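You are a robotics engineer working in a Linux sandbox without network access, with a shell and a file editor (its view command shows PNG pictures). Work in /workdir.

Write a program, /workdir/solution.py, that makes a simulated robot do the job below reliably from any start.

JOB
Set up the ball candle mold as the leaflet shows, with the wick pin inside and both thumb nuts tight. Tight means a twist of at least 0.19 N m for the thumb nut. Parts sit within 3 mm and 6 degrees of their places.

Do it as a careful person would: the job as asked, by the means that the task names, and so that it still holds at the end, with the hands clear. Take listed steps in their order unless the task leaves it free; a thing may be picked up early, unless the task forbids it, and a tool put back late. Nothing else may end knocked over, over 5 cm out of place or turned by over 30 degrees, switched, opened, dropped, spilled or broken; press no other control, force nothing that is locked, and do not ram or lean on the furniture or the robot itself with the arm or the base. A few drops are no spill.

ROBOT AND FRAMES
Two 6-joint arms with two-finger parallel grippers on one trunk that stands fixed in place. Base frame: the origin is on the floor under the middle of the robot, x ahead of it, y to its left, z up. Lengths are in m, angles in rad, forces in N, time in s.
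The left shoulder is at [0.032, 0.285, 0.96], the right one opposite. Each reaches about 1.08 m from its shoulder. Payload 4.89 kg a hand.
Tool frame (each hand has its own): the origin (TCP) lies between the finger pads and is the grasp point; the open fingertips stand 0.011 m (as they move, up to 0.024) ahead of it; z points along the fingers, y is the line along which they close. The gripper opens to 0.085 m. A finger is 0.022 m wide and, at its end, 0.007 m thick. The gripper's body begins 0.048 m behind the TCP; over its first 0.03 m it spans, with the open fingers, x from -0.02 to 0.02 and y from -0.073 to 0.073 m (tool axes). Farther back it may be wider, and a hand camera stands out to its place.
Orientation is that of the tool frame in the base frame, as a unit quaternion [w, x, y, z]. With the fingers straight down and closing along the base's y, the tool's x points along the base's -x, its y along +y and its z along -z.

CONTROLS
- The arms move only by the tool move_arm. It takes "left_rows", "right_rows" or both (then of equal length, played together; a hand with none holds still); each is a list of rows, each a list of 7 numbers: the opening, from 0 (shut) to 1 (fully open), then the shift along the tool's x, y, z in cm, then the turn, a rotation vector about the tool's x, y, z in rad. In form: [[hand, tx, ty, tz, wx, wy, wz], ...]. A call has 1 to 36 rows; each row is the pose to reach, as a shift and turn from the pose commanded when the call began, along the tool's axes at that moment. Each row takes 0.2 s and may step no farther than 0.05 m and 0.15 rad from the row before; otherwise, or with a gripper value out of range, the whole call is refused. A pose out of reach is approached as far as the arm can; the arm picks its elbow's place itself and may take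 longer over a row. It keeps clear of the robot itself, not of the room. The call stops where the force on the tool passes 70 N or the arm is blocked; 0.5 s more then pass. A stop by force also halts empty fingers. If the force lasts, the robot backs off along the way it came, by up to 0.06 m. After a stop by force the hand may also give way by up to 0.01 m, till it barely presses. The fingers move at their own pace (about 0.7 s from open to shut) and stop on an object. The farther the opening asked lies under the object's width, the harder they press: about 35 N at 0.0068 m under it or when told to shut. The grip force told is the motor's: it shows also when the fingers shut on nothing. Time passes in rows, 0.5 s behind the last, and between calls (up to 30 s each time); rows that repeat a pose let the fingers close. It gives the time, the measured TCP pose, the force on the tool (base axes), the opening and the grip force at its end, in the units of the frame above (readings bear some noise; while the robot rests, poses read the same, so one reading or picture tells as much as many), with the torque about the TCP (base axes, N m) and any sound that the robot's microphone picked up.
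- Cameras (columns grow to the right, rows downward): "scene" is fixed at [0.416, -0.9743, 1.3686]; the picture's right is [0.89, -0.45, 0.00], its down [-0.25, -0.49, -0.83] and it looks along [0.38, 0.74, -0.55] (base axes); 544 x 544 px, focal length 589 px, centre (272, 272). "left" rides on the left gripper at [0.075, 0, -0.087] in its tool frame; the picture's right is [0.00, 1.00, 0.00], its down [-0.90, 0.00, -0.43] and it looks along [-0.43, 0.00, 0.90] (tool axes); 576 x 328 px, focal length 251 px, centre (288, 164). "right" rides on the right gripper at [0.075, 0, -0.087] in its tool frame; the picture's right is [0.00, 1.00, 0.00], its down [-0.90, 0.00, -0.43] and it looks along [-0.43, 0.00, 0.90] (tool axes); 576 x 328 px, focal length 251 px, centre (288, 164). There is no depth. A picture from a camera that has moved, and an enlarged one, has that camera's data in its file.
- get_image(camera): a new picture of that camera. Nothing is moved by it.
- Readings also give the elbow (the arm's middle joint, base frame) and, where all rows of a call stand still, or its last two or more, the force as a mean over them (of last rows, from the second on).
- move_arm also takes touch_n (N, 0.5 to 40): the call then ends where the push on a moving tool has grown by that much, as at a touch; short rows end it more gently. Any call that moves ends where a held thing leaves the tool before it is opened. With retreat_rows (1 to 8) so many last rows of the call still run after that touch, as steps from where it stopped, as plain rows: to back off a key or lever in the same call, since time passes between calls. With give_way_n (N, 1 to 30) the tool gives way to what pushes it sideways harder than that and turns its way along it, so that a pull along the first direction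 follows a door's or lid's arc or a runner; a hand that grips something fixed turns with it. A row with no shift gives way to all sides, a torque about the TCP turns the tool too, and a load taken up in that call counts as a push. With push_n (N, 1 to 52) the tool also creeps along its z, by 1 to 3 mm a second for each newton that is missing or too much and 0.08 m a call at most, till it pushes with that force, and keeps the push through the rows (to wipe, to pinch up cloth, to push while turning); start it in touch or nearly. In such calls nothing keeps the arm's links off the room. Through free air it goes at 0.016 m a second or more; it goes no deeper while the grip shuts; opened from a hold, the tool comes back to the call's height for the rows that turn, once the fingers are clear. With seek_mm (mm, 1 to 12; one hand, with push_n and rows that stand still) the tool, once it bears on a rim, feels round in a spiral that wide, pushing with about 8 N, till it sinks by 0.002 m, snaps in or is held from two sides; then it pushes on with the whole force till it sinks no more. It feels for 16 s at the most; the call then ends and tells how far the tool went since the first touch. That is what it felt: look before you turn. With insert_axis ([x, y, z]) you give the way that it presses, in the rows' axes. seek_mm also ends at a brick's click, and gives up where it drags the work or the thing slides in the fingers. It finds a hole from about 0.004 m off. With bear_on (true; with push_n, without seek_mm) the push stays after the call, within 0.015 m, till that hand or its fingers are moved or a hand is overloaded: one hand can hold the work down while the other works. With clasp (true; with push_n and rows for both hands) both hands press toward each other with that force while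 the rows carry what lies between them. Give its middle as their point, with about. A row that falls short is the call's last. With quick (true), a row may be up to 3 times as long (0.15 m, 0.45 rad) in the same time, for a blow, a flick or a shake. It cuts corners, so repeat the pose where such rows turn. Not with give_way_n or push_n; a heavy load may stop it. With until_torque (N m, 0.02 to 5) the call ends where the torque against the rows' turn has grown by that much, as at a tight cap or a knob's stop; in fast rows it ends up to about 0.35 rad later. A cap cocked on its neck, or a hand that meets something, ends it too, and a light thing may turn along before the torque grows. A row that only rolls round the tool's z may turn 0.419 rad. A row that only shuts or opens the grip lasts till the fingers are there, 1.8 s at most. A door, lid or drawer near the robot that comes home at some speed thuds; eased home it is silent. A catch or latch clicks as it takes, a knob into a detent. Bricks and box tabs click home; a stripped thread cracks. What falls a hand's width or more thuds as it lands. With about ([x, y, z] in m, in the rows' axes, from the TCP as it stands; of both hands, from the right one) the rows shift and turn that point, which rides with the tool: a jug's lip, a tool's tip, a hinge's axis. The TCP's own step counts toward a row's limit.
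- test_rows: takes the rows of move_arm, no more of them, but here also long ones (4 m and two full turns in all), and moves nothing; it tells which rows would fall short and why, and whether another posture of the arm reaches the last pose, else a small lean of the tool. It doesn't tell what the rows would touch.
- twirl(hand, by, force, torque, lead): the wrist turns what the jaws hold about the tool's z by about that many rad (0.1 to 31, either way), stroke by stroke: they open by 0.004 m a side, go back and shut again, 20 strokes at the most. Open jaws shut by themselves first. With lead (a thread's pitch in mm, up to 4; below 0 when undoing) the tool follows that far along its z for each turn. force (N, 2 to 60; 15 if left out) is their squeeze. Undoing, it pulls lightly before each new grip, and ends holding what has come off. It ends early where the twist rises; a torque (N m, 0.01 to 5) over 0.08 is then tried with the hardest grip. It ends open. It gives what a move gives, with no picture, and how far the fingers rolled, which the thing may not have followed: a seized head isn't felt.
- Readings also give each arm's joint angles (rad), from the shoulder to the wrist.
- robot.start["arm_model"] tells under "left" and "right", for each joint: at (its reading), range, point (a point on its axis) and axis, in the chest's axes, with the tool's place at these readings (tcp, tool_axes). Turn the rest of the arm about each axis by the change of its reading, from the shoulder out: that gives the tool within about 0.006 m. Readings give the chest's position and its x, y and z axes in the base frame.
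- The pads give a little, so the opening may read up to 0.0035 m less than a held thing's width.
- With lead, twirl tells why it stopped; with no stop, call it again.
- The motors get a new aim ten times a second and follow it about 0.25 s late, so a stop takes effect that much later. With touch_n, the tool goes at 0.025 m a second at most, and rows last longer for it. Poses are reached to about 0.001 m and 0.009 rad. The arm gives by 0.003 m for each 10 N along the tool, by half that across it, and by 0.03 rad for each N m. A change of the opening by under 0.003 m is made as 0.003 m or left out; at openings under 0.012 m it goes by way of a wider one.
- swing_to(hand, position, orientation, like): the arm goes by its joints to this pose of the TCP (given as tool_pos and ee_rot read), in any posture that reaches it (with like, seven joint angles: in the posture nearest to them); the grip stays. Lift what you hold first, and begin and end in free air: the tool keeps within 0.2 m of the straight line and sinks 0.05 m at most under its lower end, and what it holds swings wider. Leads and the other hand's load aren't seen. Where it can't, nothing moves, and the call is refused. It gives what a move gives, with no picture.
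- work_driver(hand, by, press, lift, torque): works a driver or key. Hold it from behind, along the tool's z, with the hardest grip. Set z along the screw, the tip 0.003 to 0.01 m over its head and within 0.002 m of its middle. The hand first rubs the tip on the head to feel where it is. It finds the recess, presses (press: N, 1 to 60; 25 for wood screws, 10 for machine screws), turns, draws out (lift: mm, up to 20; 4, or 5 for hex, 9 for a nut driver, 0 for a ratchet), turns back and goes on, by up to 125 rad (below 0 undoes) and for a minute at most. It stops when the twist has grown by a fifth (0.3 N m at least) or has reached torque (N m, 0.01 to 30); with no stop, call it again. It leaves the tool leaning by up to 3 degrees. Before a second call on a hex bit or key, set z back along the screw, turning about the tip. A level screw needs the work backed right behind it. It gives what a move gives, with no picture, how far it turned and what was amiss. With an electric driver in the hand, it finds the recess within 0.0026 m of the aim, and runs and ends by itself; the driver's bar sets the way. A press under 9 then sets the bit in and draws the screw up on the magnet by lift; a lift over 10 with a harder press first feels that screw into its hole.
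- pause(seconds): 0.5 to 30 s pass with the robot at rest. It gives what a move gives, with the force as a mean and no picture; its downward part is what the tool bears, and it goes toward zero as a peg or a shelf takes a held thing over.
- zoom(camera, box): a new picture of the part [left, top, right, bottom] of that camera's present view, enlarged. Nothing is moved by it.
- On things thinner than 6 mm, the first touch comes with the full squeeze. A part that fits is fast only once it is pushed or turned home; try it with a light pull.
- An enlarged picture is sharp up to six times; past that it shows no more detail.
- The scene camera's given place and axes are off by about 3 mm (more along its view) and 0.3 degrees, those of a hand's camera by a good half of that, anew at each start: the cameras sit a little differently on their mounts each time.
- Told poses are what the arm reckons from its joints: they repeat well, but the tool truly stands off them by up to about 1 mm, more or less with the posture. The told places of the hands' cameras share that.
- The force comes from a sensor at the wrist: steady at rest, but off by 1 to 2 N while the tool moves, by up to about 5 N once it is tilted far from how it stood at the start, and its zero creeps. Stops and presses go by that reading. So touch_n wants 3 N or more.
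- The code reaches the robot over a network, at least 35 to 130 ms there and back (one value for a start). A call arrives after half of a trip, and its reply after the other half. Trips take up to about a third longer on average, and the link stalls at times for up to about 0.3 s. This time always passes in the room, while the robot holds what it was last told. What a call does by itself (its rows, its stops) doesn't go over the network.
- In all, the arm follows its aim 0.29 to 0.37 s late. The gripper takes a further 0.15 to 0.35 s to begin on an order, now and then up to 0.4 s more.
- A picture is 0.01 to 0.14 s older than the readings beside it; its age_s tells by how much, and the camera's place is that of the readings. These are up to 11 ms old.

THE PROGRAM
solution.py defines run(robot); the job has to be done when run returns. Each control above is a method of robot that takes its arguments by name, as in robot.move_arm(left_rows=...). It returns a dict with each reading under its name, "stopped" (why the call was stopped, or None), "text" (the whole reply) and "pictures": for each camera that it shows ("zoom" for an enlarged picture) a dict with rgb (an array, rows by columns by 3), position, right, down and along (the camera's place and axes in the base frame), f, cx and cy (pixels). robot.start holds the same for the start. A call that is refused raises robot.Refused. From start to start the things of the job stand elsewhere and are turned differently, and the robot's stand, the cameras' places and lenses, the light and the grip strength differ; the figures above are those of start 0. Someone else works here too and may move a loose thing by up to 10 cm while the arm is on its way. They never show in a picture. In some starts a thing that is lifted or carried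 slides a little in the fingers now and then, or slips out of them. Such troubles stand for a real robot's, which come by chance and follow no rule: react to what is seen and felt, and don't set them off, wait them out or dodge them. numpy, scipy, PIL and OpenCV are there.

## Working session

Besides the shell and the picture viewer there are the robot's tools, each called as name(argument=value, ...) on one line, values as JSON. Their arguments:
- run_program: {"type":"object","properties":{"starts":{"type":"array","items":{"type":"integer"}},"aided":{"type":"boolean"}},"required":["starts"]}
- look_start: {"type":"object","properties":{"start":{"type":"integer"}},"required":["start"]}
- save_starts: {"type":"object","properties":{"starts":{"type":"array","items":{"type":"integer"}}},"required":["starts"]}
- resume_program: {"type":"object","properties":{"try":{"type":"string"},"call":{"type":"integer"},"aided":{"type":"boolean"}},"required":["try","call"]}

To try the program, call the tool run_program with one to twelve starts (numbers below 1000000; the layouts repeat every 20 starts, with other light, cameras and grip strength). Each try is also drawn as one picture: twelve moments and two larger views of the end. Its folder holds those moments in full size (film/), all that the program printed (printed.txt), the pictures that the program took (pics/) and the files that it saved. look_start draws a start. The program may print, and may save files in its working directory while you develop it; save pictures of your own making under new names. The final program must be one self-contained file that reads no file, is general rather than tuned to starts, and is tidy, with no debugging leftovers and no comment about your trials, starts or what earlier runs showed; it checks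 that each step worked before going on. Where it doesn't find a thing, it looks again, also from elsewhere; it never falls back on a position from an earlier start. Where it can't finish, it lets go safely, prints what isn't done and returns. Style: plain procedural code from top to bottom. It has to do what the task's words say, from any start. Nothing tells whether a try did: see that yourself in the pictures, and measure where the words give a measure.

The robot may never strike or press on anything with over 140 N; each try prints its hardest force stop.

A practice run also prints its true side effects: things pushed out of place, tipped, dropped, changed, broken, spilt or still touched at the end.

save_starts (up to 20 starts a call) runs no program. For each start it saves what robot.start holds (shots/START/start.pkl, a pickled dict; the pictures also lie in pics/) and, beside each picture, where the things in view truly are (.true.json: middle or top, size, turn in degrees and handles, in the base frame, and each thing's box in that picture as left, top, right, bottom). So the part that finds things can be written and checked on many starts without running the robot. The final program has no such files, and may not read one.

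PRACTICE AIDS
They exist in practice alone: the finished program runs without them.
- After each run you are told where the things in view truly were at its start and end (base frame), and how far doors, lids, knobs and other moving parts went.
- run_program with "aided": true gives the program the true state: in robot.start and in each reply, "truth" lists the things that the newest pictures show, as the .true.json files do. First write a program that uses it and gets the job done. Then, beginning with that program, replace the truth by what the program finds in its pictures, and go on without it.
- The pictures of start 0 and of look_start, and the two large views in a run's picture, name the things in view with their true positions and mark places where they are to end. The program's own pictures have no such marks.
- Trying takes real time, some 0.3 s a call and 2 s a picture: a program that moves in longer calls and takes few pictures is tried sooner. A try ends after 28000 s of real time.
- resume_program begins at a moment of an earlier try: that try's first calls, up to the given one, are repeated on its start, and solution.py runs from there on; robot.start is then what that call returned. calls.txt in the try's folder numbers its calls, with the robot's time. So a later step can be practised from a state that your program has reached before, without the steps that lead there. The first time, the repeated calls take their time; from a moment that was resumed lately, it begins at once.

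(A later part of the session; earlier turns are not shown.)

```bash
cd /workdir && cat src/c_vision.py
```

```text
# ---------------------------------------------------------------- fitting shapes to pictures

def make_view(picture, camera, hands):
    """A picture with its camera's pose, its gradients and the hands (pose, opening) that may hide things."""
    rgb = np.asarray(picture["rgb"], np.float32)
    smooth = cv2.GaussianBlur(rgb, (0, 0), 0.7)
    grey = smooth.mean(2, keepdims=True)
    layers = grey + 2.0 * (smooth - grey)
    light = cv2.GaussianBlur(grey, (0, 0), 8) + 25
    du, dv = (cv2.Scharr(layers, -1, *order) / (32 * light[..., None]) for order in ((1, 0), (0, 1)))
    red, green, blue = np.log(smooth + 4).transpose(2, 0, 1)
    warm, deep = red - green, green - blue
    colours = {"teal": warm < -0.1, "red": (warm > 0.55) & (deep < warm), "gold": (deep > 0.75) & (warm < 0.75),
               "steel": np.abs(warm - 0.06) < 0.14, None: np.ones(warm.shape, bool)}
    colours["plain"] = ~(colours["teal"] | colours["red"] | colours["gold"])
    return SimpleNamespace(rgb=rgb, camera=camera, hands=hands, f=picture["f"], size=np.array(rgb.shape[1::-1]),
                           centre=np.array([picture["cx"], picture["cy"]]) - 0.5,
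                           layers=layers, light=light, du=du, dv=dv, colours=colours)


def project(view, points):
    local = to_frame(view.camera, points)
    return local[..., :2] / np.maximum(local[..., 2:], 0.01) * view.f + view.centre


def lookup(view, layer, points):
    """The layer's values where the points show, and zero off the picture."""
    u, v = np.moveaxis(np.int32(np.clip(project(view, points) + 1.5, 0, view.size + 1)), -1, 0)
    return np.pad(layer, 1)[v, u]


def in_core(model, points):
    """Which points, in a thing's own frame, lie well inside it."""
    cells = np.clip(np.int32((points - model.low) / (0.5 * MM) + 0.5), 0, np.array(model.core.shape) - 1)
    return model.core[cells[..., 0], cells[..., 1], cells[..., 2]]


def behind(eye, points, things):
    """Which points are hidden from the eye by the things (shape, pose)."""
    hidden, ways = np.zeros(len(points), bool), unit(eye - points)
    steps = np.cumsum(np.linspace(0.6, 2.0, 80))[:, None] * MM
    for model, place in things:
        to_middle = to_base(place, model.middle) - points
        near = np.flatnonzero(~hidden & (np.linalg.norm(np.cross(to_middle, ways), axis=1) < model.size + 0.01))
        starts, slopes = to_frame(place, points[near]), ways[near] @ place[:3, :3]
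        hidden[near] = in_core(model, starts[:, None] + slopes[:, None] * steps).any(1)
    return hidden


def visible(view, points, things):
    pixels, eye = project(view, points), view.camera[:3, 3]
    seen = ((pixels > 3) & (pixels < view.size - 4)).all(1)
    seen[seen] = ~behind(eye, points[seen], things)
    for tool, width in view.hands:
        starts, end = to_frame(tool, points[seen])[:, None], to_frame(tool, eye)
        rays = starts + (end - 0.03 * unit(end - starts) - starts) * np.linspace(0.02, 1, 60)[:, None]
        seen[seen] = ~in_hand(rays, width, 0.5 * MM).any(1)
    return seen


def outline(model, place, eye):
    """Points on the sharp edges and on the outlines of round walls as seen from the eye, each with
    the normal of the plane through the eye that touches the edge there."""
    x, radius, z, way_r, way_z = model.walls.T
    ex, ey, ez = to_frame(place, eye)
    outward = np.cross(model.tangents, UP)
    facing = (outward * ([ex, ey, ez] - model.points)).sum(1) > 0
    points, tangents = [model.points - outward * (model.rounding * facing)[:, None]], [model.tangents]
    cosine = (radius + way_r / way_z * (ez - z)) / np.hypot(ex - x, ey)
    for side in (-1, 1):
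        angle = np.arctan2(ey, ex - x) + side * np.arccos(np.clip(cosine, -1, 1))
        c, s, real = np.cos(angle), np.sin(angle), np.abs(cosine) < 0.95
        points.append(np.column_stack([x + radius * c, radius * s, z])[real])
        tangents.append(np.column_stack([way_r * c, way_r * s, way_z])[real])
    points = to_base(place, np.vstack(points))
    return points, unit(np.cross(np.vstack(tangents) @ place[:3, :3].T, points - eye))


def edge_strength(slope):
    return slope ** 2 / (slope ** 2 + 0.03 ** 2)


def edge_matches(view, model, place, others, span):
    """The visible outline points and their normals; for each the offsets (m) and strengths of the best
    picture edges within the span, and the size of a pixel there."""
    points, normals = outline(model, place, view.camera[:3, 3])
    seen = visible(view, points, [(model, place), *others])
    points, normals = points[seen], normals[seen]
    if len(points) == 0:
        return points, normals, np.zeros((0, 4)), np.zeros((0, 4)), np.zeros(0)
    across = normals @ view.camera[:3, :2]
    pixel = to_frame(view.camera, points)[:, 2] * np.linalg.norm(across, axis=1) / view.f
    across = unit(across)[:, None]
    sideways = across[..., ::-1] * [1, -1]
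    count = int(min(span / pixel.mean(), 60)) + 3
    spots = project(view, points)[:, None] + np.arange(-count, count + 1)[:, None] * across
    du, dv = (sum(cv2.remap(layer, np.float32(spots + k * sideways), None, cv2.INTER_LINEAR)
                  for k in (-1.2, 0, 1.2)) / 3 for layer in (view.du, view.dv))
    slope, askew = (np.linalg.norm(du * way[..., :1] + dv * way[..., 1:], axis=2) for way in (across, sideways))
    before, here, after = slope[:, :-2], slope[:, 1:-1], slope[:, 2:]
    peaks = np.maximum(here - 2 * askew[:, 1:-1], 0) * ((here > before) & (here >= after))
    offsets = np.arange(1 - count, count) + (after - before) / (2 * np.maximum(2 * here - before - after, 1e-6))
    best = np.argsort(-peaks, axis=1)[:, :4]
    return (points, normals, np.take_along_axis(offsets, best, 1) * pixel[:, None],
            edge_strength(np.take_along_axis(peaks, best, 1)), pixel)


def levers(points, normals, frame):
    """How far the points move along their normals with each shift and turn of the frame."""
    normals = normals @ frame[:3, :3]
    return np.hstack([normals, np.cross(to_frame(frame, points), normals)])


def best_step(matches, slack, gone, span, tries):
    """The change of the unknowns that brings most outline points onto picture edges, sought from many
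    random beginnings, and how well each point then lies."""
    shifts, offsets, strengths, pixel = map(np.concatenate, zip(*matches))
    steps = RNG.normal(size=(tries, len(slack))) * slack * np.linspace(0, 0.3 if gone.any() else 1, tries)[:, None]
    for blur in np.geomspace(max(span / 5, 0.3 * MM), 0.15 * MM, 10):
        width = np.hypot(blur, 0.5 * pixel)[:, None]
        likely = strengths * np.exp(-0.5 * ((offsets - (steps @ shifts.T)[..., None]) / width) ** 2)
        weight = 0.1 / (likely.sum(2) + 0.3) / width.T ** 2
        normal = (shifts.T * (weight * likely.sum(2))[:, None]) @ shifts + np.diag(slack ** -2)
        pull = (weight * (likely * offsets).sum(2)) @ shifts - gone / slack ** 2
        steps = np.linalg.solve(normal, pull[..., None])[..., 0]
    near = (strengths * np.exp(-0.25 * ((offsets - (steps @ shifts.T)[..., None]) / width) ** 2)).max(2)
    best = np.argmax(near.sum(1) - 2 * (((steps + gone) / slack) ** 2).sum(1))
    return steps[best], near[best]


def fit(views, model, guess, slack, others=(), frame=None, tries=60):
    """The pose near the guess that lays the model's edges best on those of the pictures, and the share
    of its visible edges that are there. Slack is how far it may be off, as shifts (m) and turns (rad)
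    of the frame: by default the base axes through its middle. Each camera's aim may be a little off, too."""
    frame = pose(to_base(guess, model.middle)) if frame is None else frame
    span = 2 * max(slack[:3]) + model.size * max(slack[3:]) + MM
    slack = np.append(slack, [AIM_ERROR] * 2 * len(views))
    place, gone, views = guess, 0 * slack, [SimpleNamespace(**vars(view)) for view in views]
    for count, reach in ((tries, span), (tries // 2, 0.3 * span), (1, 0)):
        matches = []
        for view, own in zip(views, np.eye(len(views))):
            points, normals, *rest = edge_matches(view, model, place, others, reach + MM)
            aim = -levers(points, normals, view.camera)[:, 3:5]
            matches.append((np.hstack([levers(points, normals, frame), np.kron(own, aim)]), *rest))
        step, near = best_step(matches, slack, gone, reach, count)
        place, gone = frame @ pose(step[:3], step[3:6]) @ np.linalg.inv(frame) @ place, gone + step
        for view, (pitch, yaw) in zip(views, step[6:].reshape(-1, 2)):
            view.camera = view.camera @ pose(turn=(pitch, yaw, 0))
    return place, near.sum() / (len(near) + 20)


def fit_mount(views, model, place):
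    """From pictures of one thing on the bench, taken all round with one camera: the error of that
    camera's mount, the thing's pose and the share of its edges that are there."""
    slack = np.array([4 * MM, 4 * MM, 0.1 * MM, 1e-3, 1e-3, 0.02] + [2 * MM] * 3 + [0.003] * 3)
    mount, gone = np.eye(4), np.zeros(12)
    for count, reach in ((150, 7 * MM), (50, 2 * MM), (1, 0)):
        matches = []
        for view in views:
            points, normals, *rest = edge_matches(view, model, place, [], reach + MM)
            matches.append((np.hstack([levers(points, normals, place), -levers(points, normals, view.camera)]), *rest))
        step, near = best_step(matches, slack, gone, reach, count)
        place, mount, gone = place @ pose(step[:3], step[3:6]), mount @ pose(step[6:9], step[9:]), gone + step
        for view in views:
            view.camera = view.camera @ pose(step[6:9], step[9:])
    return mount, place, near.sum() / (len(near) + 20)


# ---------------------------------------------------------------- searching the bench

def edge_direction(view, normals):
    """In which of eight directions the edges with those normals run in the picture."""
    across = normals @ view.camera[:3, :2]
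    return np.round(np.arctan2(across[:, 1], across[:, 0]) * 8 / np.pi).astype(int) % 8


def thin_lines(view, offset):
    """By how much each pixel differs, in the same way, from both that lie that offset to its sides."""
    sides = [view.layers - cv2.warpAffine(view.layers, np.column_stack([np.eye(2), sign * offset]), view.size.tolist())
             for sign in (-1, 1)]
    contrast = np.sqrt(np.maximum((sides[0] * sides[1]).sum(2), 0)) - 0.3 * np.linalg.norm(sides[0] - sides[1], axis=2)
    return np.maximum(contrast / view.light - 0.05, 0)


def search_layers(view, model, others):
    """Picture edges by direction (8 layers), thickened, and last the thing's colour; all without what
    the other known things account for."""
    eye, layers = view.camera[:3, 3], []
    pixel = (eye[2] - BENCH) * 1.15 / view.f
    for angle in np.arange(8) * np.pi / 8:
        c, s = np.float32([np.cos(angle), np.sin(angle)])
        slope, askew = (np.linalg.norm(view.du * u + view.dv * v, axis=2) for u, v in ((c, s), (-s, c)))
        layers.append(edge_strength(np.maximum(slope - 2 * askew, 0)))
        if model is SHAPES["wick pin"]:
            layers[-1] = edge_strength(0.25 * thin_lines(view, 0.003 / pixel * np.array([c, s])))
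    colour = np.float32(view.colours[model.colour])
    border, ways = along(level(oblong(BENCH_FRONT, WALL, -0.4, BENCH_END), BENCH), 0.002)
    edges = [(border, np.cross(ways, border - eye))] + [outline(other, place, eye) for other, place in others]
    points, normals = map(np.vstack, zip(*edges))
    seen = ~behind(eye, points, others)
    marks = [(layers[k], point) for point, way in zip(points[seen], edge_direction(view, normals[seen]))
             for k in (way - 1, way, way - 7)]
    marks += [(colour, point) for other, place in others if model.colour and other.colour == model.colour
              for point in to_base(place, other.skin)]
    for layer, point in marks:
        u, v = np.clip(project(view, point), -99, 9999)
        cv2.circle(layer, (round(u), round(v)), round(0.0028 / pixel), 0, -1)
    reach = cv2.getStructuringElement(cv2.MORPH_ELLIPSE, (2 * round(0.0017 / pixel) + 1,) * 2)
    layers = [cv2.GaussianBlur(cv2.dilate(layer, reach), (0, 0), MM / pixel) for layer in layers]
    return np.array([*(layers - 0.6 * np.mean(layers, 0)), colour], np.float32)


def orientations(model, tilts):
    """Turns that cover every heading, and every spin that matters, at those tilts."""
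    step = min(0.3, 0.0065 / model.size)
    spins = [0] if model.is_round else np.arange(-np.pi / 2, np.pi / 2, step * (1.7 if max(tilts) > 0 else 0.8))
    step *= 1 if model.is_round else 2.5
    return [pose(turn=tilt * np.array([-np.sin(heading), np.cos(heading), 0])) @ spin(angle)
            for tilt in tilts for angle in spins
            for heading in np.linspace(0, 2 * np.pi, max(1, round(2 * np.pi * np.sin(tilt) / step)), endpoint=False)]


def coarse_scores(view, layers, model, turned, middles, count):
    """How well the thing, turned like that, matches the layers with its middle at each of the places."""
    middle, eye = middles.mean(0), view.camera[:3, 3]
    place = pose(middle) @ turned @ pose(-model.middle)
    points, normals = outline(model, place, eye)
    chosen = RNG.permutation(len(points))[:2 * count]
    chosen = chosen[~behind(eye, points[chosen], [(model, place)])][:count]
    layer, points = edge_direction(view, normals[chosen]), points[chosen]
    if model.colour not in (None, "steel"):
        layer = np.append(layer, [8] * (count // 4))
        points = np.vstack([points, to_base(place, model.skin[:count // 4])])
    spots, starts = np.float32((points - middle) @ view.camera[:3, :3]), np.float32(to_frame(view.camera, middles))
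    scale = view.f / (starts[:, 2:] + spots[:, 2])
    u, v = (np.int32(np.clip((starts[:, k, None] + spots[:, k]) * scale + float(view.centre[k] + 0.5),
                             0, view.size[k] - 1)) for k in (0, 1))
    return layers[layer, v, u].sum(1) / max(len(layer), 1)


def plausibility(views, model, place, others):
    """Less than 1 for a pose that lies inside other things, or where the thing's colour doesn't show."""
    points = to_base(place, model.middle + 0.93 * (model.skin[:200] - model.middle))
    inside = np.any([points[:, 2] < BENCH - 0.002] + [in_core(other, to_frame(at, points)) for other, at in others], 0)
    colour = "plain" if model.colour == "steel" else model.colour
    hits = np.concatenate([lookup(view, view.colours[colour], points[visible(view, points, others)]) for view in views])
    coloured = hits.sum() / (len(hits) + 1) / (0.35 if colour == "teal" else 0.7)
    return min(1, coloured) * np.interp(inside.mean(), [0.2, 0.4], [1, 0])


def is_borne(model, place, others):
    """Whether the bench and the other things touch the thing on all sides of its centre of mass."""
    points = to_base(place, model.skin)
    touching = points[:, 2] < BENCH + 0.005
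    for other, at in others:
        touching |= cKDTree(to_base(at, other.skin)).query(points, distance_upper_bound=0.006)[0] < 1
    reach = (points[touching] - points.mean(0)) @ spin(np.arange(8) * np.pi / 4)[:, :3, 0].T
    return reach.max(0, initial=-1).min() > -0.003


def search(views, model, region, tilts, others):
    """The best poses (score, pose) of a thing lying at one of those tilts, with its middle over the region
    (y from, y to) of the bench, on the bench itself or on the other things."""
    layers = [search_layers(view, model, others) for view in views]
    grid = np.mgrid[BENCH_FRONT + 0.008:WALL - 0.006:0.003, region[0]:region[1]:0.003].reshape(2, -1).T
    for view, layer in zip(views, layers):
        distance = cv2.distanceTransform(np.uint8(cv2.blur(layer[8], (3, 3)) < 0.6), cv2.DIST_L2, 3)
        spots = np.column_stack([grid, np.full(len(grid), BENCH + 0.03)])
        reach = (model.size / 2 + 0.035) * view.f / to_frame(view.camera, spots)[:, 2]
        grid = grid[lookup(view, distance, spots) < reach]
    if len(grid) == 0:
        return []
    heights = np.vstack([[[0, 0, BENCH]]] + [to_base(place, other.skin[:400]) for other, place in others])
    under = cKDTree(heights[:, :2]).query_ball_point(grid, max(0.012, model.size / 2))
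    support = np.array([min(heights[near, 2].max(initial=BENCH + 0.006), BENCH + 0.075) for near in under])
    feet = np.vstack([np.column_stack([grid[support >= z], np.full((support >= z).sum(), z)])
                      for z in np.arange(BENCH + 0.001, support.max() + 0.004, 0.004)])
    found = []
    for turned in orientations(model, tilts):
        middles = feet - UP * ((model.skin - model.middle) @ turned[2, :3]).min()
        for count, keep in ((16, len(feet) // 30 + 50), (70, 12)):
            scores = sum(coarse_scores(view, layer, model, turned, middles, count) for view, layer in zip(views, layers))
            best = np.argsort(-scores)[:keep]
            middles, scores = middles[best], scores[best]
        found += [(score, middle, turned) for score, middle in zip(scores, middles)]
    tried, results = [], []
    for _, middle, turned in sorted(found, key=lambda item: -item[0]):
        if len(tried) < (6 if max(tilts) == 0 else 24) and not any(
                np.linalg.norm(middle - m) + model.size * np.linalg.norm(turn_between(t, turned)) < 0.012
                for m, t in tried):
            tried.append((middle, turned))
            place, score = fit(views, model, pose(middle) @ turned @ pose(-model.middle),
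                               [0.002] * 3 + [0.004 / model.size] * 3, others, tries=24)
            results.append((score * plausibility(views, model, place, others) * is_borne(model, place, others), place))
    return results
```

```bash
cd /workdir && cat src/d_arms.py src/e_sight.py
```

```text
# ---------------------------------------------------------------- what the arms can reach

def posture(hand, tools):
    """For tool poses: how far the arm is stretched, how far its last joint is rolled, and points along
    the wrist's housing, from the hand to the forearm."""
    shoulder, way = np.array([0.06, 0.42 * SIDES[hand], 0.96]), tools[..., :3, 2]
    wrist = tools[..., :3, 3] - 0.242 * way
    x, y, _ = np.moveaxis(wrist - shoulder, -1, 0)
    heading = np.arctan2(y, x) + SIDES[hand] * np.arcsin(0.1333 / np.hypot(x, y))
    across = np.stack([-np.sin(heading), np.cos(heading), 0 * heading], -1)
    link = unit(np.cross(across, way))
    housing = np.stack([wrist] + [wrist + 0.0997 * link + offset * SIDES[hand] * across for offset in (0, 0.07, 0.1333)], -2)
    roll = np.arctan2(-(link * tools[..., :3, 1]).sum(-1), (link * tools[..., :3, 0]).sum(-1))
    return np.linalg.norm(housing[..., -1, :] - shoulder, axis=-1), roll, housing


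def room_gap(points):
    """How far points are from the bench, the wall, the leaning leaflet and the next table with its things."""
    x, y, z = np.moveaxis(points, -1, 0)
    before = 0.44 * (z - BENCH) - 0.9 * (x - 0.715)
    blocks = [[y + 0.303, np.abs(before + 0.032) - 0.032, z - 1.005], [y + 0.335, before, z - 1.005],
              [0.28 - y, z - 0.8], [0.4 - y, 0.72 - x, z - 1.02]]
    return np.minimum.reduce([z - BENCH, WALL - x] + [np.linalg.norm(np.maximum(sides, 0), axis=0) for sides in blocks])


def hand_balls(hand, tools, width):
    """Centres and radii of balls that cover the fingertips' corners, knuckles, camera, body and wrist."""
    out = width / 2 + 0.007
    balls = np.array([(x, y, fingertip(width) - 0.002, 0) for x in (-0.011, 0.011) for y in (-out, out)]
                     + [(0, y, -0.07, 0.022) for y in (-0.05, 0.05)]
                     + [(0.08, 0, -0.1, 0.028), (-0.04, 0, -0.1, 0.024), (0, 0, -0.13, 0.043)])
    centres = balls[:, :3] @ np.swapaxes(tools[..., :3, :3], -1, -2) + tools[..., None, :3, 3]
    return np.concatenate([centres, posture(hand, tools)[2]], -2), np.append(balls[:, 3], [0.046, 0.05, 0.05, 0.05])


def strain(hand, tools, width, reach=0.808):
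    """How awkward the tool poses are for the arm: infinite out of reach or against the room or the other hand."""
    stretch, roll, _ = posture(hand, tools)
    centres, radii = hand_balls(hand, tools, width)
    gaps = room_gap(centres) - radii
    other = "left" if hand == "right" else "right"
    nearest = cKDTree(hand_balls(other, ARMS[other].tool, OPEN)[0]).query(centres[..., 8:11, :])[0].min(-1)
    cost = (np.maximum(stretch - 0.76, 0) / 0.05) ** 2 + 0.03 * roll ** 2 + np.exp(-gaps[..., 4:].min(-1).clip(0) / 0.006)
    return np.where((stretch < reach) & (np.abs(roll) < 2.95) & (gaps.min(-1) > 0) & (nearest > 0.11), cost, np.inf)


def skins(without=()):
    """Points all over the known things."""
    return np.vstack([[[0, 0, 0]]] + [to_base(place, SHAPES[name].skin) for name, place in THINGS.items()
                                      if name not in without])


def collides(tool, width, points, margin):
    return in_hand(to_frame(tool, points), width, margin).any()


# ---------------------------------------------------------------- moving the arms

def note(reply):
    """Keeps the arms' readings."""
    for hand, arm in ARMS.items():
        if hand + "_ee_rot" in reply:
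            turn = Rotation.from_quat(np.roll(reply[hand + "_ee_rot"], -1)).as_rotvec()
            arm.tool, arm.width = pose(arm.offset + reply[hand + "_tool_pos"], turn), reply[hand + "_opening"]
    return reply


def follow(robot, hand, path, step=0.04, **options):
    """Moves the tool through the poses, with the fingers as last asked. Tells whether something stopped it."""
    arm = ARMS[hand]
    poses = [arm.tool]
    for end in path:
        start = poses[-1]
        shift, turn = end[:3, 3] - start[:3, 3], turn_between(start, end)
        count = int(max(np.linalg.norm(shift) / step, np.linalg.norm(turn) / 0.135)) + 1
        poses += [moved(start, shift * k / count, turn * k / count) for k in range(1, count + 1)]
    for first in range(0, len(poses) - 1, 20):
        rows = [[arm.opening / OPEN, *(100 * local[:3, 3]), *turn_between(np.eye(4), local)]
                for local in np.linalg.inv(poses[first]) @ np.array(poses[first + 1:first + 21])]
        stopped = note(robot.move_arm(**{hand + "_rows": np.round(rows, 5).tolist()}, **options))["stopped"]
        if arm.load and (arm.width < arm.opening + 0.0015 or "left the tool" in (stopped or "")):
            name, arm.load = arm.load, None
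            THINGS[name] = arm.tool @ arm.held
            raise Setback(f"the {name} has slipped out of the fingers")
        if stopped:
            return True
    return False


def set_fingers(robot, hand, opening):
    ARMS[hand].opening = opening
    follow(robot, hand, [ARMS[hand].tool])


def settle(robot, hand, target):
    """Brings the tool to a near pose within half a millimetre; tiny tilts free joints that stick."""
    arm = ARMS[hand]
    if follow(robot, hand, [target], 0.005, touch_n=8):
        raise Setback("the hand has met something")
    for attempt in range(6):
        shift, turn = target[:3, 3] - arm.tool[:3, 3], turn_between(arm.tool, target)
        if np.linalg.norm(shift * [1, 1, 0.3]) < (0.5 + 0.05 * attempt) * MM and np.linalg.norm(turn) < 0.009:
            return
        follow(robot, hand, [moved(arm.tool, 0.7 * shift, 0.5 * turn + RNG.uniform(-0.003, 0.003, 3) * [1, 1, 0])])


def glide(hand, start, end, bulge):
    """Tool poses from one to the other, bulging out on the way, with the last joint rolling the way it can."""
    rolls = posture(hand, np.array([start, end]))[1]
    swing = abs(rolls[1] - rolls[0]) + np.linalg.norm(end[:3, 2] - start[:3, 2])
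    share = np.linspace(0, 1, int(max(apart(start, end)[0] / 0.015, swing / 0.1)) + 3)[:, None]
    tools = pose(start[:3, 3] + share * (end - start)[:3, 3] + np.sin(np.pi * share) * bulge)
    way = unit(start[:3, 2] + share * (end - start)[:3, 2])
    side = unit(np.cross(way, [-1, 0, 0]))
    tools[:, :3, :3] = np.stack([np.cross(side, way), side, way], -1)
    return tools @ spin(rolls[0] + share[:, 0] * (rolls[1] - rolls[0]) - posture(hand, tools)[1])


def travel(robot, hand, end, opening=None):
    """Goes straight up, across and straight down to the pose, by the shortest such way that clears everything."""
    arm = ARMS[hand]
    points = skins([arm.load])
    tree, width = cKDTree(points), arm.width if opening is None else opening
    load = to_base(arm.held, SHAPES[arm.load].skin) if arm.load else None

    def blocked(tool):
        if arm.load and (room_gap(to_base(tool, load)).min() < 0.008 or to_base(tool, load)[:, 0].mean() < BENCH_FRONT + 0.02
                         or tree.query(to_base(tool, load), distance_upper_bound=0.009)[0].min() < 1):
            return True
        return collides(tool, width, points, 0.007)

    bulges = np.array([(0, 0, 0), (-0.03, 0, 0), (-0.06, 0, 0), (0, 0.04, 0), (0, -0.04, 0), (-0.04, 0.08, 0)])
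    ways = [(rise, bulge) for rise in np.arange(0, 0.24, 0.008) for bulge in bulges]
    for rise, bulge in sorted(ways, key=lambda way: way[0] + np.linalg.norm(way[1])):
        height = min(arm.tool[2, 3], end[2, 3]) + rise
        path = glide(hand, *[moved(tool, UP * max(0, height - tool[2, 3])) for tool in (arm.tool, end)], bulge)
        if np.isfinite(strain(hand, path[1:], width, 0.816)).all() and not any(map(blocked, path)):
            break
    else:
        raise Setback("there is no clear way for the hand")
    guard = {"touch_n": 10} if arm.load else {}
    if path[0, 2, 3] > arm.tool[2, 3] + 0.002 and follow(robot, hand, path[:1], 0.005 if guard else 0.01, **guard):
        raise Setback("the hand is held back")
    arm.opening = arm.opening if opening is None else opening
    if follow(robot, hand, path[1:]) or apart(arm.tool, path[-1])[0] > 0.01:
        raise Setback("the hand has not arrived")
    if arm.load:
        settle(robot, hand, end)
    elif apart(path[-1], end)[0] > MM:
        follow(robot, hand, [end], 0.01)


def home(hand):
    """Where a hand waits: clear of the bench, with all of it in view."""
    return moved(pointing((0.68, 0.22 * SIDES[hand], 1.07), 0, 0.32), turn=(-0.4 * SIDES[hand], 0, 0))


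def at_home(hand):
    distance, angle = apart(ARMS[hand].tool, home(hand))
    return distance < 0.01 and angle < 0.05


def go_home(robot, hand):
    if not at_home(hand):
        travel(robot, hand, home(hand), OPEN)


# ---------------------------------------------------------------- keeping track of the things

def camera_of(picture):
    return np.vstack([np.column_stack([picture[key] for key in ("right", "down", "along", "position")]), [0, 0, 0, 1]])


def look(robot, hand, points):
    """An enlarged view of the points and a little round them from that hand's camera."""
    arm = ARMS[hand]
    lens = SimpleNamespace(camera=arm.tool @ arm.lens, f=arm.f, centre=arm.frame / 2)
    pixels = project(lens, points[:, None] + 0.012 * np.vstack([np.eye(3), -np.eye(3)])).reshape(-1, 2)
    low, high = np.clip([pixels.min(0), pixels.max(0)], 0, arm.frame)
    box = arm.frame * max(((high - low) / arm.frame).max(), 1 / 6)
    corner = np.clip((low + high - box) / 2, 0, arm.frame - box)
    picture = robot.zoom(camera=hand, box=np.append(corner, corner + box).round(1).tolist())["pictures"]["zoom"]
    camera = moved(camera_of(picture) @ arm.mount, arm.offset + arm.home_offset * at_home(hand))
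    return make_view(picture, camera, [(other.tool, other.width) for other in ARMS.values()])


def look_at(robot, names):
    """Views of those things from both hands."""
    points = skins([name for name in THINGS if name not in names])[1::10]
    return [look(robot, hand, points) for hand in ARMS]


def region_corners(region):
    return np.array([(x, y, BENCH + 0.02) for x in (BENCH_FRONT, WALL - 0.01) for y in region])


def others_than(name):
    return [(SHAPES[other], place) for other, place in THINGS.items() if other != name]


def refine(views, name, guess, slack=0.003):
    """The score and the pose of a thing that lies about as guessed. One that may as well stand upright does."""
    model, others, results = SHAPES[name], others_than(name), []
    on_bench, swing = name in ("stand", "board"), min(1.3 * slack / model.size, 0.15)
    if tilt_of(guess) < 0.2:
        upright = pose(guess[:3, 3]) @ spin(np.arctan2(guess[1, 0], guess[0, 0]))
        upright[2, 3] = BENCH if on_bench else upright[2, 3]
        place, score = fit(views, model, upright, [slack, slack, 1e-5 if on_bench else slack, 1e-4, 1e-4, swing], others)
        results.append((score, place))
    if not on_bench:
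        place, score = fit(views, model, guess, [slack] * 3 + [swing] * 3, others)
        results.append((score * (0.92 if tilt_of(place) < 0.2 else 1), place))
    return max([(score * plausibility(views, model, place, others), place) for score, place in results] or [(0, guess)],
               key=lambda result: result[0])


def confirm(robot, name, guess):
    """The score and the pose of a thing that may lie about as guessed, from enlarged views of that place."""
    return refine([look(robot, hand, to_base(guess, SHAPES[name].skin[:100])) for hand in ARMS], name, guess)


def seek(robot, views, best):
    """Searches the views, by region, for things: upright, at rest on their sides, then tilted anyhow. Takes
    for each the best (score, pose) so far. The stand may be half hidden by parts not yet found."""
    for stage in range(3):
        for name in best:
            model = SHAPES[name]
            anyhow = np.arange(0.3, np.pi, 0.3) if model.is_round else np.arange(0.2, 0.9, 0.2)
            tilts = [[0], model.rests, anyhow][stage]
            if best[name][0] >= SURE or len(tilts) == 0 or stage and name not in PARTS:
                continue
            found = [find for region in views for find in search(views[region], model, region, tilts, others_than(name))]
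            for score, place in sorted(found, key=lambda find: -find[0])[:3]:
                if best[name][0] < SURE and score > 0.2:
                    best[name] = max(best[name], confirm(robot, name, place), key=lambda find: find[0])
            if best[name][0] >= SURE:
                THINGS[name] = best[name][1]
    for name, (score, place) in best.items():
        if score > (0.7 if name == "stand" else 1) * FAIR:
            THINGS[name] = place


def update(robot, views, names):
    """Finds those things again, where they were or else anywhere; one that isn't found is forgotten."""
    best = dict.fromkeys(names, (0, None))
    for name in [name for name in names if name in THINGS]:
        score, place = refine(sum(views.values(), []), name, THINGS[name])
        if score < SURE:
            score, place = confirm(robot, name, THINGS[name])
        best[name] = (score * (1.2 if apart(THINGS[name], place)[0] < 0.003 else 1), place)
    for name, (score, place) in best.items():
        THINGS[name] = place
        if score < SURE:
            del THINGS[name]
    seek(robot, views, best)


def look_elsewhere(robot, name):
    """Seeks a thing from close above each half of the bench in turn."""
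    for hand, region in zip(ARMS, REGIONS):
        if name not in THINGS:
            views = []
            for x, heading in ((0.78, -0.7), (0.86, 0), (0.78, 0.7)):
                travel(robot, hand, pointing((x, np.mean(region), 0.98), heading, 0.1), OPEN)
                views.append(look(robot, hand, region_corners(region)))
            seek(robot, {region: views}, {name: (0, None)})
            go_home(robot, hand)
    if name not in THINGS:
        raise Setback(f"the {name} is nowhere to be seen")


def seat(name):
    """Where a part belongs on the stand as it now stands."""
    along_stand, height, _, base = SEATS[name]
    return pose(np.append(THINGS[base][:2, 3], BENCH + height)) @ pose(turn=turn_between(np.eye(4), THINGS["stand"])) \
        @ pose((along_stand, 0, 0))


def nearest_alike(name, place, goal):
    """Of the poses that look the same as the goal, the one nearest to the part's."""
    local = goal[:3, :3].T @ place[:3, :3]
    angle = np.arctan2(local[1, 0] - local[0, 1], local[0, 0] + local[1, 1])
    return goal @ spin(angle if SHAPES[name].is_round else np.pi * np.round(angle / np.pi))


def is_seated(name, above):
    """Whether a part sits in its seat, or at most so far above it. A nut may have run down its stud."""
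    if name not in THINGS or SEATS[name][3] not in THINGS:
        return False
    goal = nearest_alike(name, THINGS[name], seat(name))
    x, y, z = to_frame(goal, THINGS[name][:3, 3])
    return np.hypot(x, y) < 0.003 and -0.003 - 0.006 * (name in NUTS) < z < above and apart(goal, THINGS[name])[1] < 0.1


def is_covered(name, seated):
    """Whether a seated part is shut in by one that came after it, so that it can neither move nor be seen well."""
    cover = {"lower half": "gasket", "wick pin": "dome", "gasket": "dome", "dome": NUTS[0]}.get(name)
    return name in seated and cover in THINGS and apart(THINGS[cover], seat(cover))[0] < 0.02


def move_with_stand(seated):
    for name in seated:
        THINGS[name] = moved(seat(name), UP * (THINGS[name] - seat(name))[2, 3])


def update_stand(robot, views, seated):
    before = THINGS["stand"]
    update(robot, views, ["stand"])
    try:
        look_elsewhere(robot, "stand")
    finally:
        THINGS["stand"] = nearest_alike("stand", before, THINGS.get("stand", before))
    move_with_stand(seated)


def survey(robot, seated, tight):
    """Looks over the bench from home. Takes the parts that were last seen seated, and gives those that are."""
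    views = {region: [look(robot, hand, region_corners(region)) for hand in ARMS] for region in REGIONS}
    update_stand(robot, views, seated)
    update(robot, views, [name for name in EASIEST_FIRST if name not in seated])
    update_stand(robot, views, seated)
    fast = [name for name in seated if name in tight or is_covered(name, seated)]
    update(robot, views, [name for name in seated if name not in fast])
    return [name for name in PARTS if name in fast or is_seated(name, 0.006 if name == "wick pin" else 0.0035)]


def calibrate(robot):
    """Finds the stand, and from views all round it how each camera sits and how the hands' frames differ."""
    update(robot, {region: [look(robot, hand, region_corners(region)) for hand in ARMS] for region in REGIONS}, ["stand"])
    look_elsewhere(robot, "stand")
    places, mounts = {}, {}
    for hand in ARMS:
        views = []
        for heading in (-0.9, 0, 0.9):
            travel(robot, hand, pointing((0.8, -0.03, 0.93), heading * SIDES[hand], 0), OPEN)
            views.append(look(robot, hand, skins()[1::10]))
        go_home(robot, hand)
        mounts[hand], places[hand], score = fit_mount(views, SHAPES["stand"], THINGS["stand"])
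        if score < SURE:
            raise Setback("the views of the stand do not agree")
    stand = moved(places["right"], (places["left"] - places["right"])[:3, 3] / 2)
    for hand, arm in ARMS.items():
        arm.mount, arm.offset = mounts[hand], (stand - places[hand])[:3, 3]
        arm.tool = moved(arm.tool, arm.offset)
    for arm, view in zip(ARMS.values(), look_at(robot, ["stand"])):
        arm.home_offset = (stand - refine([view], "stand", stand)[1])[:3, 3]
    THINGS["stand"] = stand @ spin(np.pi * (stand[1, 0] < 0))
```

```bash
cd /workdir && cat src/f_plan.py
```

```text
# ---------------------------------------------------------------- choosing how to hold a part and where to take it

def pinch(frame, headings, width, opening, depth, extra=0):
    """A way to grip a part: the fingers come along the z axis of that frame on it, at one of the headings and
    with that opening, till their tips are so deep past it, and shut on that width. Extra counts against it."""
    return SimpleNamespace(frame=frame, point=frame[:3, 3], headings=headings, width=width, opening=opening,
                           depth=depth, extra=extra)


def grips(name):
    all_round, across = np.arange(24) * np.pi / 12, np.array([0, np.pi])
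    beside_ears = np.add.outer(across, np.radians([-50, -35, -18, 0, 18, 35, 50])).ravel()
    flange = pose(UP * {"lower half": 0.032, "dome": 0.002}.get(name, 0.0015))
    ears = [flange @ pose((x, 0, 0)) for x in (-0.054, 0.054)]
    rim = [flange @ spin(angle) @ pose((0, 0.0335, 0)) for angle in beside_ears[[0, 2, 4, 6, 7, 9, 11, 13]]]
    thin = name == "gasket"
    edges = [pinch(at, across, 0.02, 0.034, 0.004, 0 if thin else 4) for at in ears] \
        + [pinch(at, across, 0.011 if thin else 0.013, 0.025, 0.004, 1.5 if thin else 4) for at in rim]
    faces = [pinch(at @ pose(turn=(-np.pi / 2, 0, 0)), across, 0.004, 0.02, 0.0005, 5) for at in rim] \
        + [pinch(at @ pose(turn=(np.pi / 2, 0, 0)), across, 0.004, 0.02, 0.002, 5) for at in ears]
    if name == "lower half":
        return [pinch(flange, beside_ears, 0.078, OPEN, 0.009), pinch(pose(UP * 0.004), all_round, 0.034, 0.05, 0.003),
                *edges, *faces]
    if name == "dome":
        return [pinch(pose(UP * 0.038), all_round, 0.024, 0.04, 0.006), pinch(flange, beside_ears, 0.078, OPEN, 0.004, 2),
                *edges[:2], *faces]
    if name == "wick pin":
        return [pinch(pose(UP * z), all_round, 0.003, 0.025, 0.01, extra) for z, extra in ((0.065, 0), (0.04, 0.5), (0.09, 1))]
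    if name == "cup":
        return [pinch(pose(UP * 0.03), all_round, 0.048, 0.062, 0.009), pinch(pose(UP * 0.004), all_round, 0.0166, 0.03, 0.003, 2)]
    if name in NUTS:
        return [pinch(pose(UP * 0.021), all_round, 0.025, 0.04, 0.0055), pinch(pose(UP * 0.004), all_round, 0.014, 0.028, 0.003, 2)]
    return edges + faces


def grasps(grip, place):
    """Tool poses for that grip on a part at that place, some raised to keep off what lies below, and their costs."""
    leans = np.append([0, 0.13, 0.26], np.arange(0.42, np.pi, 0.177))
    heading, lean, rise = (values.ravel() for values in np.meshgrid(
        grip.headings, np.append(leans, -leans[1:]), np.array([0, 1.5, 3, 4.5, 6.5, 8.5, 10.5, 12.5]) * MM))
    tools = place @ grip.frame @ pointing((0, 0, 0), heading, lean) @ pose(UP * (grip.depth - fingertip(grip.width)))
    shift = rise[:, None] * tools[:, 2, :3] * [1, 0, 1]
    good = (tools[:, 2, 2] < -0.55) & (np.abs(shift[:, 0]) < 0.0095) & (grip.depth + shift[:, 2] > -0.6 * MM)
    cost = grip.extra + 2 * np.minimum(lean ** 2, 1) + 200 * rise + RNG.uniform(0, 0.1, len(lean))
    return (tools @ pose(shift))[good], cost[good]


def hand_fits(tool, grip, part, around):
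    """Whether the hand can come down over the part, and shut on it, without touching anything else."""
    return not (collides(moved(tool, UP * 1.5 * MM), grip.width, around, 1.5 * MM)
                or any(collides(moved(tool, UP * rise), grip.opening, points, 1.5 * MM)
                       for rise in (0.0015, 0.012, 0.024, 0.04, 0.06) for points in (part, around)))


def plan(name, goals, goal_costs, height, along=(), to_turn=False):
    """The easiest way to take a part to one of the goals, coming from that height over it, or None. The
    things named as along move with it; a part that is to be turned there is held along its axis."""
    place, skin, options = THINGS[name], SHAPES[name].skin, []
    hover = UP * (max(to_base(place, skin)[:, 2]) + 0.02)
    for hand in ARMS:
        for grip in grips(name):
            tools, costs = grasps(grip, place)
            lift = UP * np.maximum(hover[2] + fingertip(grip.width) - tools[:, 2:3, 3], 0.03)
            costs = costs + strain(hand, tools, grip.opening) + strain(hand, moved(tools, lift), grip.opening, 0.815)
            for k in np.flatnonzero(np.isfinite(costs)):
                options.append((costs[k], hand, grip, tools[k], lift[k]))
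    best, around, staying = None, skins([name]), skins([name, *along])
    for cost, hand, grip, tool, lift in sorted(options, key=lambda option: option[0]):
        if best and cost + goal_costs.min() > best.cost:
            break
        ends = goals @ np.linalg.inv(place) @ tool
        if ends[:, 2, 2].min() > (-0.9995 if to_turn else -0.55) or not hand_fits(tool, grip, to_base(place, skin), around):
            continue
        totals = cost + goal_costs + strain(hand, ends, grip.opening) + strain(hand, moved(ends, UP * height), grip.width, 0.813)
        totals[(ends[:, 2, 2] > -0.55) | to_turn & (np.abs(posture(hand, ends)[1] + 0.6) > 1.2)] = np.inf
        for k in np.argsort(totals)[:12]:
            if totals[k] < (best.cost if best else np.inf) and hand_fits(ends[k], grip, to_base(goals[k], skin), staying):
                best = SimpleNamespace(cost=totals[k], hand=hand, grip=grip, held=np.linalg.inv(tool) @ place,
                                       lift=lift, goal=goals[k])
    return best


def free_room(points, without):
    """How far, seen from above, points are from the bench's borders and from the known things."""
    free = np.pad(np.ones((146, 270), bool), 1)

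    def cells(spots):
        index = np.int32((spots[..., :2] - [BENCH_FRONT, -0.3]) / 0.002).clip(0, np.array(free.shape) - 1)
        return index[..., 0], index[..., 1]

    free[cells(skins(without))] = False
    return 0.002 * ndimage.distance_transform_edt(free)[cells(points)]


def free_spots(name, turns):
    """Poses on the free bench for a part turned in each of those ways, and what speaks against each."""
    model = SHAPES[name]
    grid = np.mgrid[BENCH_FRONT + 0.05:WALL - 0.06:0.015, -0.26:0.22:0.015].reshape(2, -1).T
    awkward = 3 * np.linalg.norm(grid - [0.78, -0.03], axis=1) \
        + 30 * np.maximum(posture("right", pointing(np.insert(grid, 2, 0.8, 1), 0, 0))[0] - 0.78, 0)
    goals, costs = [], []
    for turn in turns:
        points = to_base(turn, model.skin - model.middle)
        room = free_room(grid[:, None] + points[:150, :2], [name]).min(1)
        cost = np.where(room > 0.008, awkward + 0.03 / (room + MM) + RNG.uniform(0, 0.3, len(grid)), np.inf)
        for k in np.argsort(cost)[:5]:
            goals.append(pose([*grid[k], BENCH - points[:, 2].min()]) @ turn @ pose(-model.middle))
            costs.append(cost[k])
    return np.array(goals), np.array(costs)


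def righted(place, tilt):
    """The turns, at all headings, that a part has once it is tipped up the shortest way till that tilt is left."""
    turn, headings = pose(turn=turn_between(np.eye(4), place)), spin(np.arange(24) * np.pi / 12)
    axes = headings[::3, :3, 0] if tilt_of(place) > 2.9 else [unit(np.cross(place[:3, 2], UP))]
    return np.vstack([headings @ pose(turn=axis * (tilt_of(place) - tilt)) @ turn for axis in axes])


def plan_on_bench(name):
    """A way to put a part on the free bench so that it is easier to take: upright, or so nearly that it rights
    itself; else on its side with its top toward the robot; else, from upside down, on its side anyhow."""
    place, model = THINGS[name], SHAPES[name]
    tilt, side = tilt_of(place), model.rests[0] if model.rests else 0
    choices = [righted(place, 0), righted(place, model.topples / 2), righted(place, model.topples * 0.75)]
    if tilt > model.topples:
        lying = [righted(place, side + more) for more in (0, 0.3)[:1 + (tilt > side + 0.5)]]
        choices += [turns[turns[:, 0, 2] < -0.8 * np.hypot(*turns[:, :2, 2].T)] for turns in lying]
        choices += lying * (tilt > side + 0.5)
    for turns in choices:
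        goals, costs = free_spots(name, turns)
        way = plan(name, moved(goals, UP * release_gap(name)), costs, 0.03)
        if way:
            return way
    raise Setback(f"there is no way to take the {name}")


def release_gap(name):
    """The thin gasket is let go from a little above its place, since the fingertips reach below it."""
    return 0.005 * (name == "gasket")


def coming_height(name):
    """From how high over its seat a part is lowered."""
    _, height, entry, _ = SEATS[name]
    return (PIN_TIP - height if name in ("gasket", "dome", "cup") else entry) + 0.01


def plan_to_seat(name):
    turns = spin(np.arange(24) * np.pi / 12 if SHAPES[name].is_round else np.array([0, np.pi]))
    return plan(name, moved(seat(name), UP * release_gap(name)) @ turns, np.zeros(len(turns)), coming_height(name),
                to_turn=name in NUTS)


def stud_excess(stands):
    """By how much the studs lie too far off for the right hand to work on them upright, or too near the wall."""
    studs = (stands[..., None, :, :] @ pose([(STUD, 0, 0.105), (-STUD, 0, 0.105)]))[..., :3, 3]
    return np.maximum(posture("right", pointing(studs, 0, 0))[0] - 0.806, studs[..., 0] - WALL + 0.104).max(-1)


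def plan_stand_move(handle, riders):
    """The least slide of the stand, held by that part, that brings both studs well within reach, or None."""
    stand = THINGS["stand"]
    x, y, angle = np.mgrid[-0.14:0.001:0.004, -0.08:0.081:0.004, -0.9:0.91:0.05].reshape(3, -1)
    stands = moved(stand, np.column_stack([x, y, 0 * x]), np.outer(angle, UP))
    border = along(level(oblong(-75, 75, -45, 45), 0), 10)[0] * MM
    room = free_room(border @ np.swapaxes(stands[:, :3, :3], 1, 2) + stands[:, None, :3, 3], ["stand", *riders]).min(1)
    cost = (np.hypot(x, y) / 0.045) ** 4 + (angle / 0.45) ** 4 + 0.002 / (room + MM)
    cost[(room < 0.006) | (stud_excess(stands) > -0.006)] = np.inf
    best = np.argsort(cost)[:5]
    return plan(handle, stands[best] @ np.linalg.inv(stand) @ THINGS[handle], cost[best], 0.03, ["stand", *riders])
```

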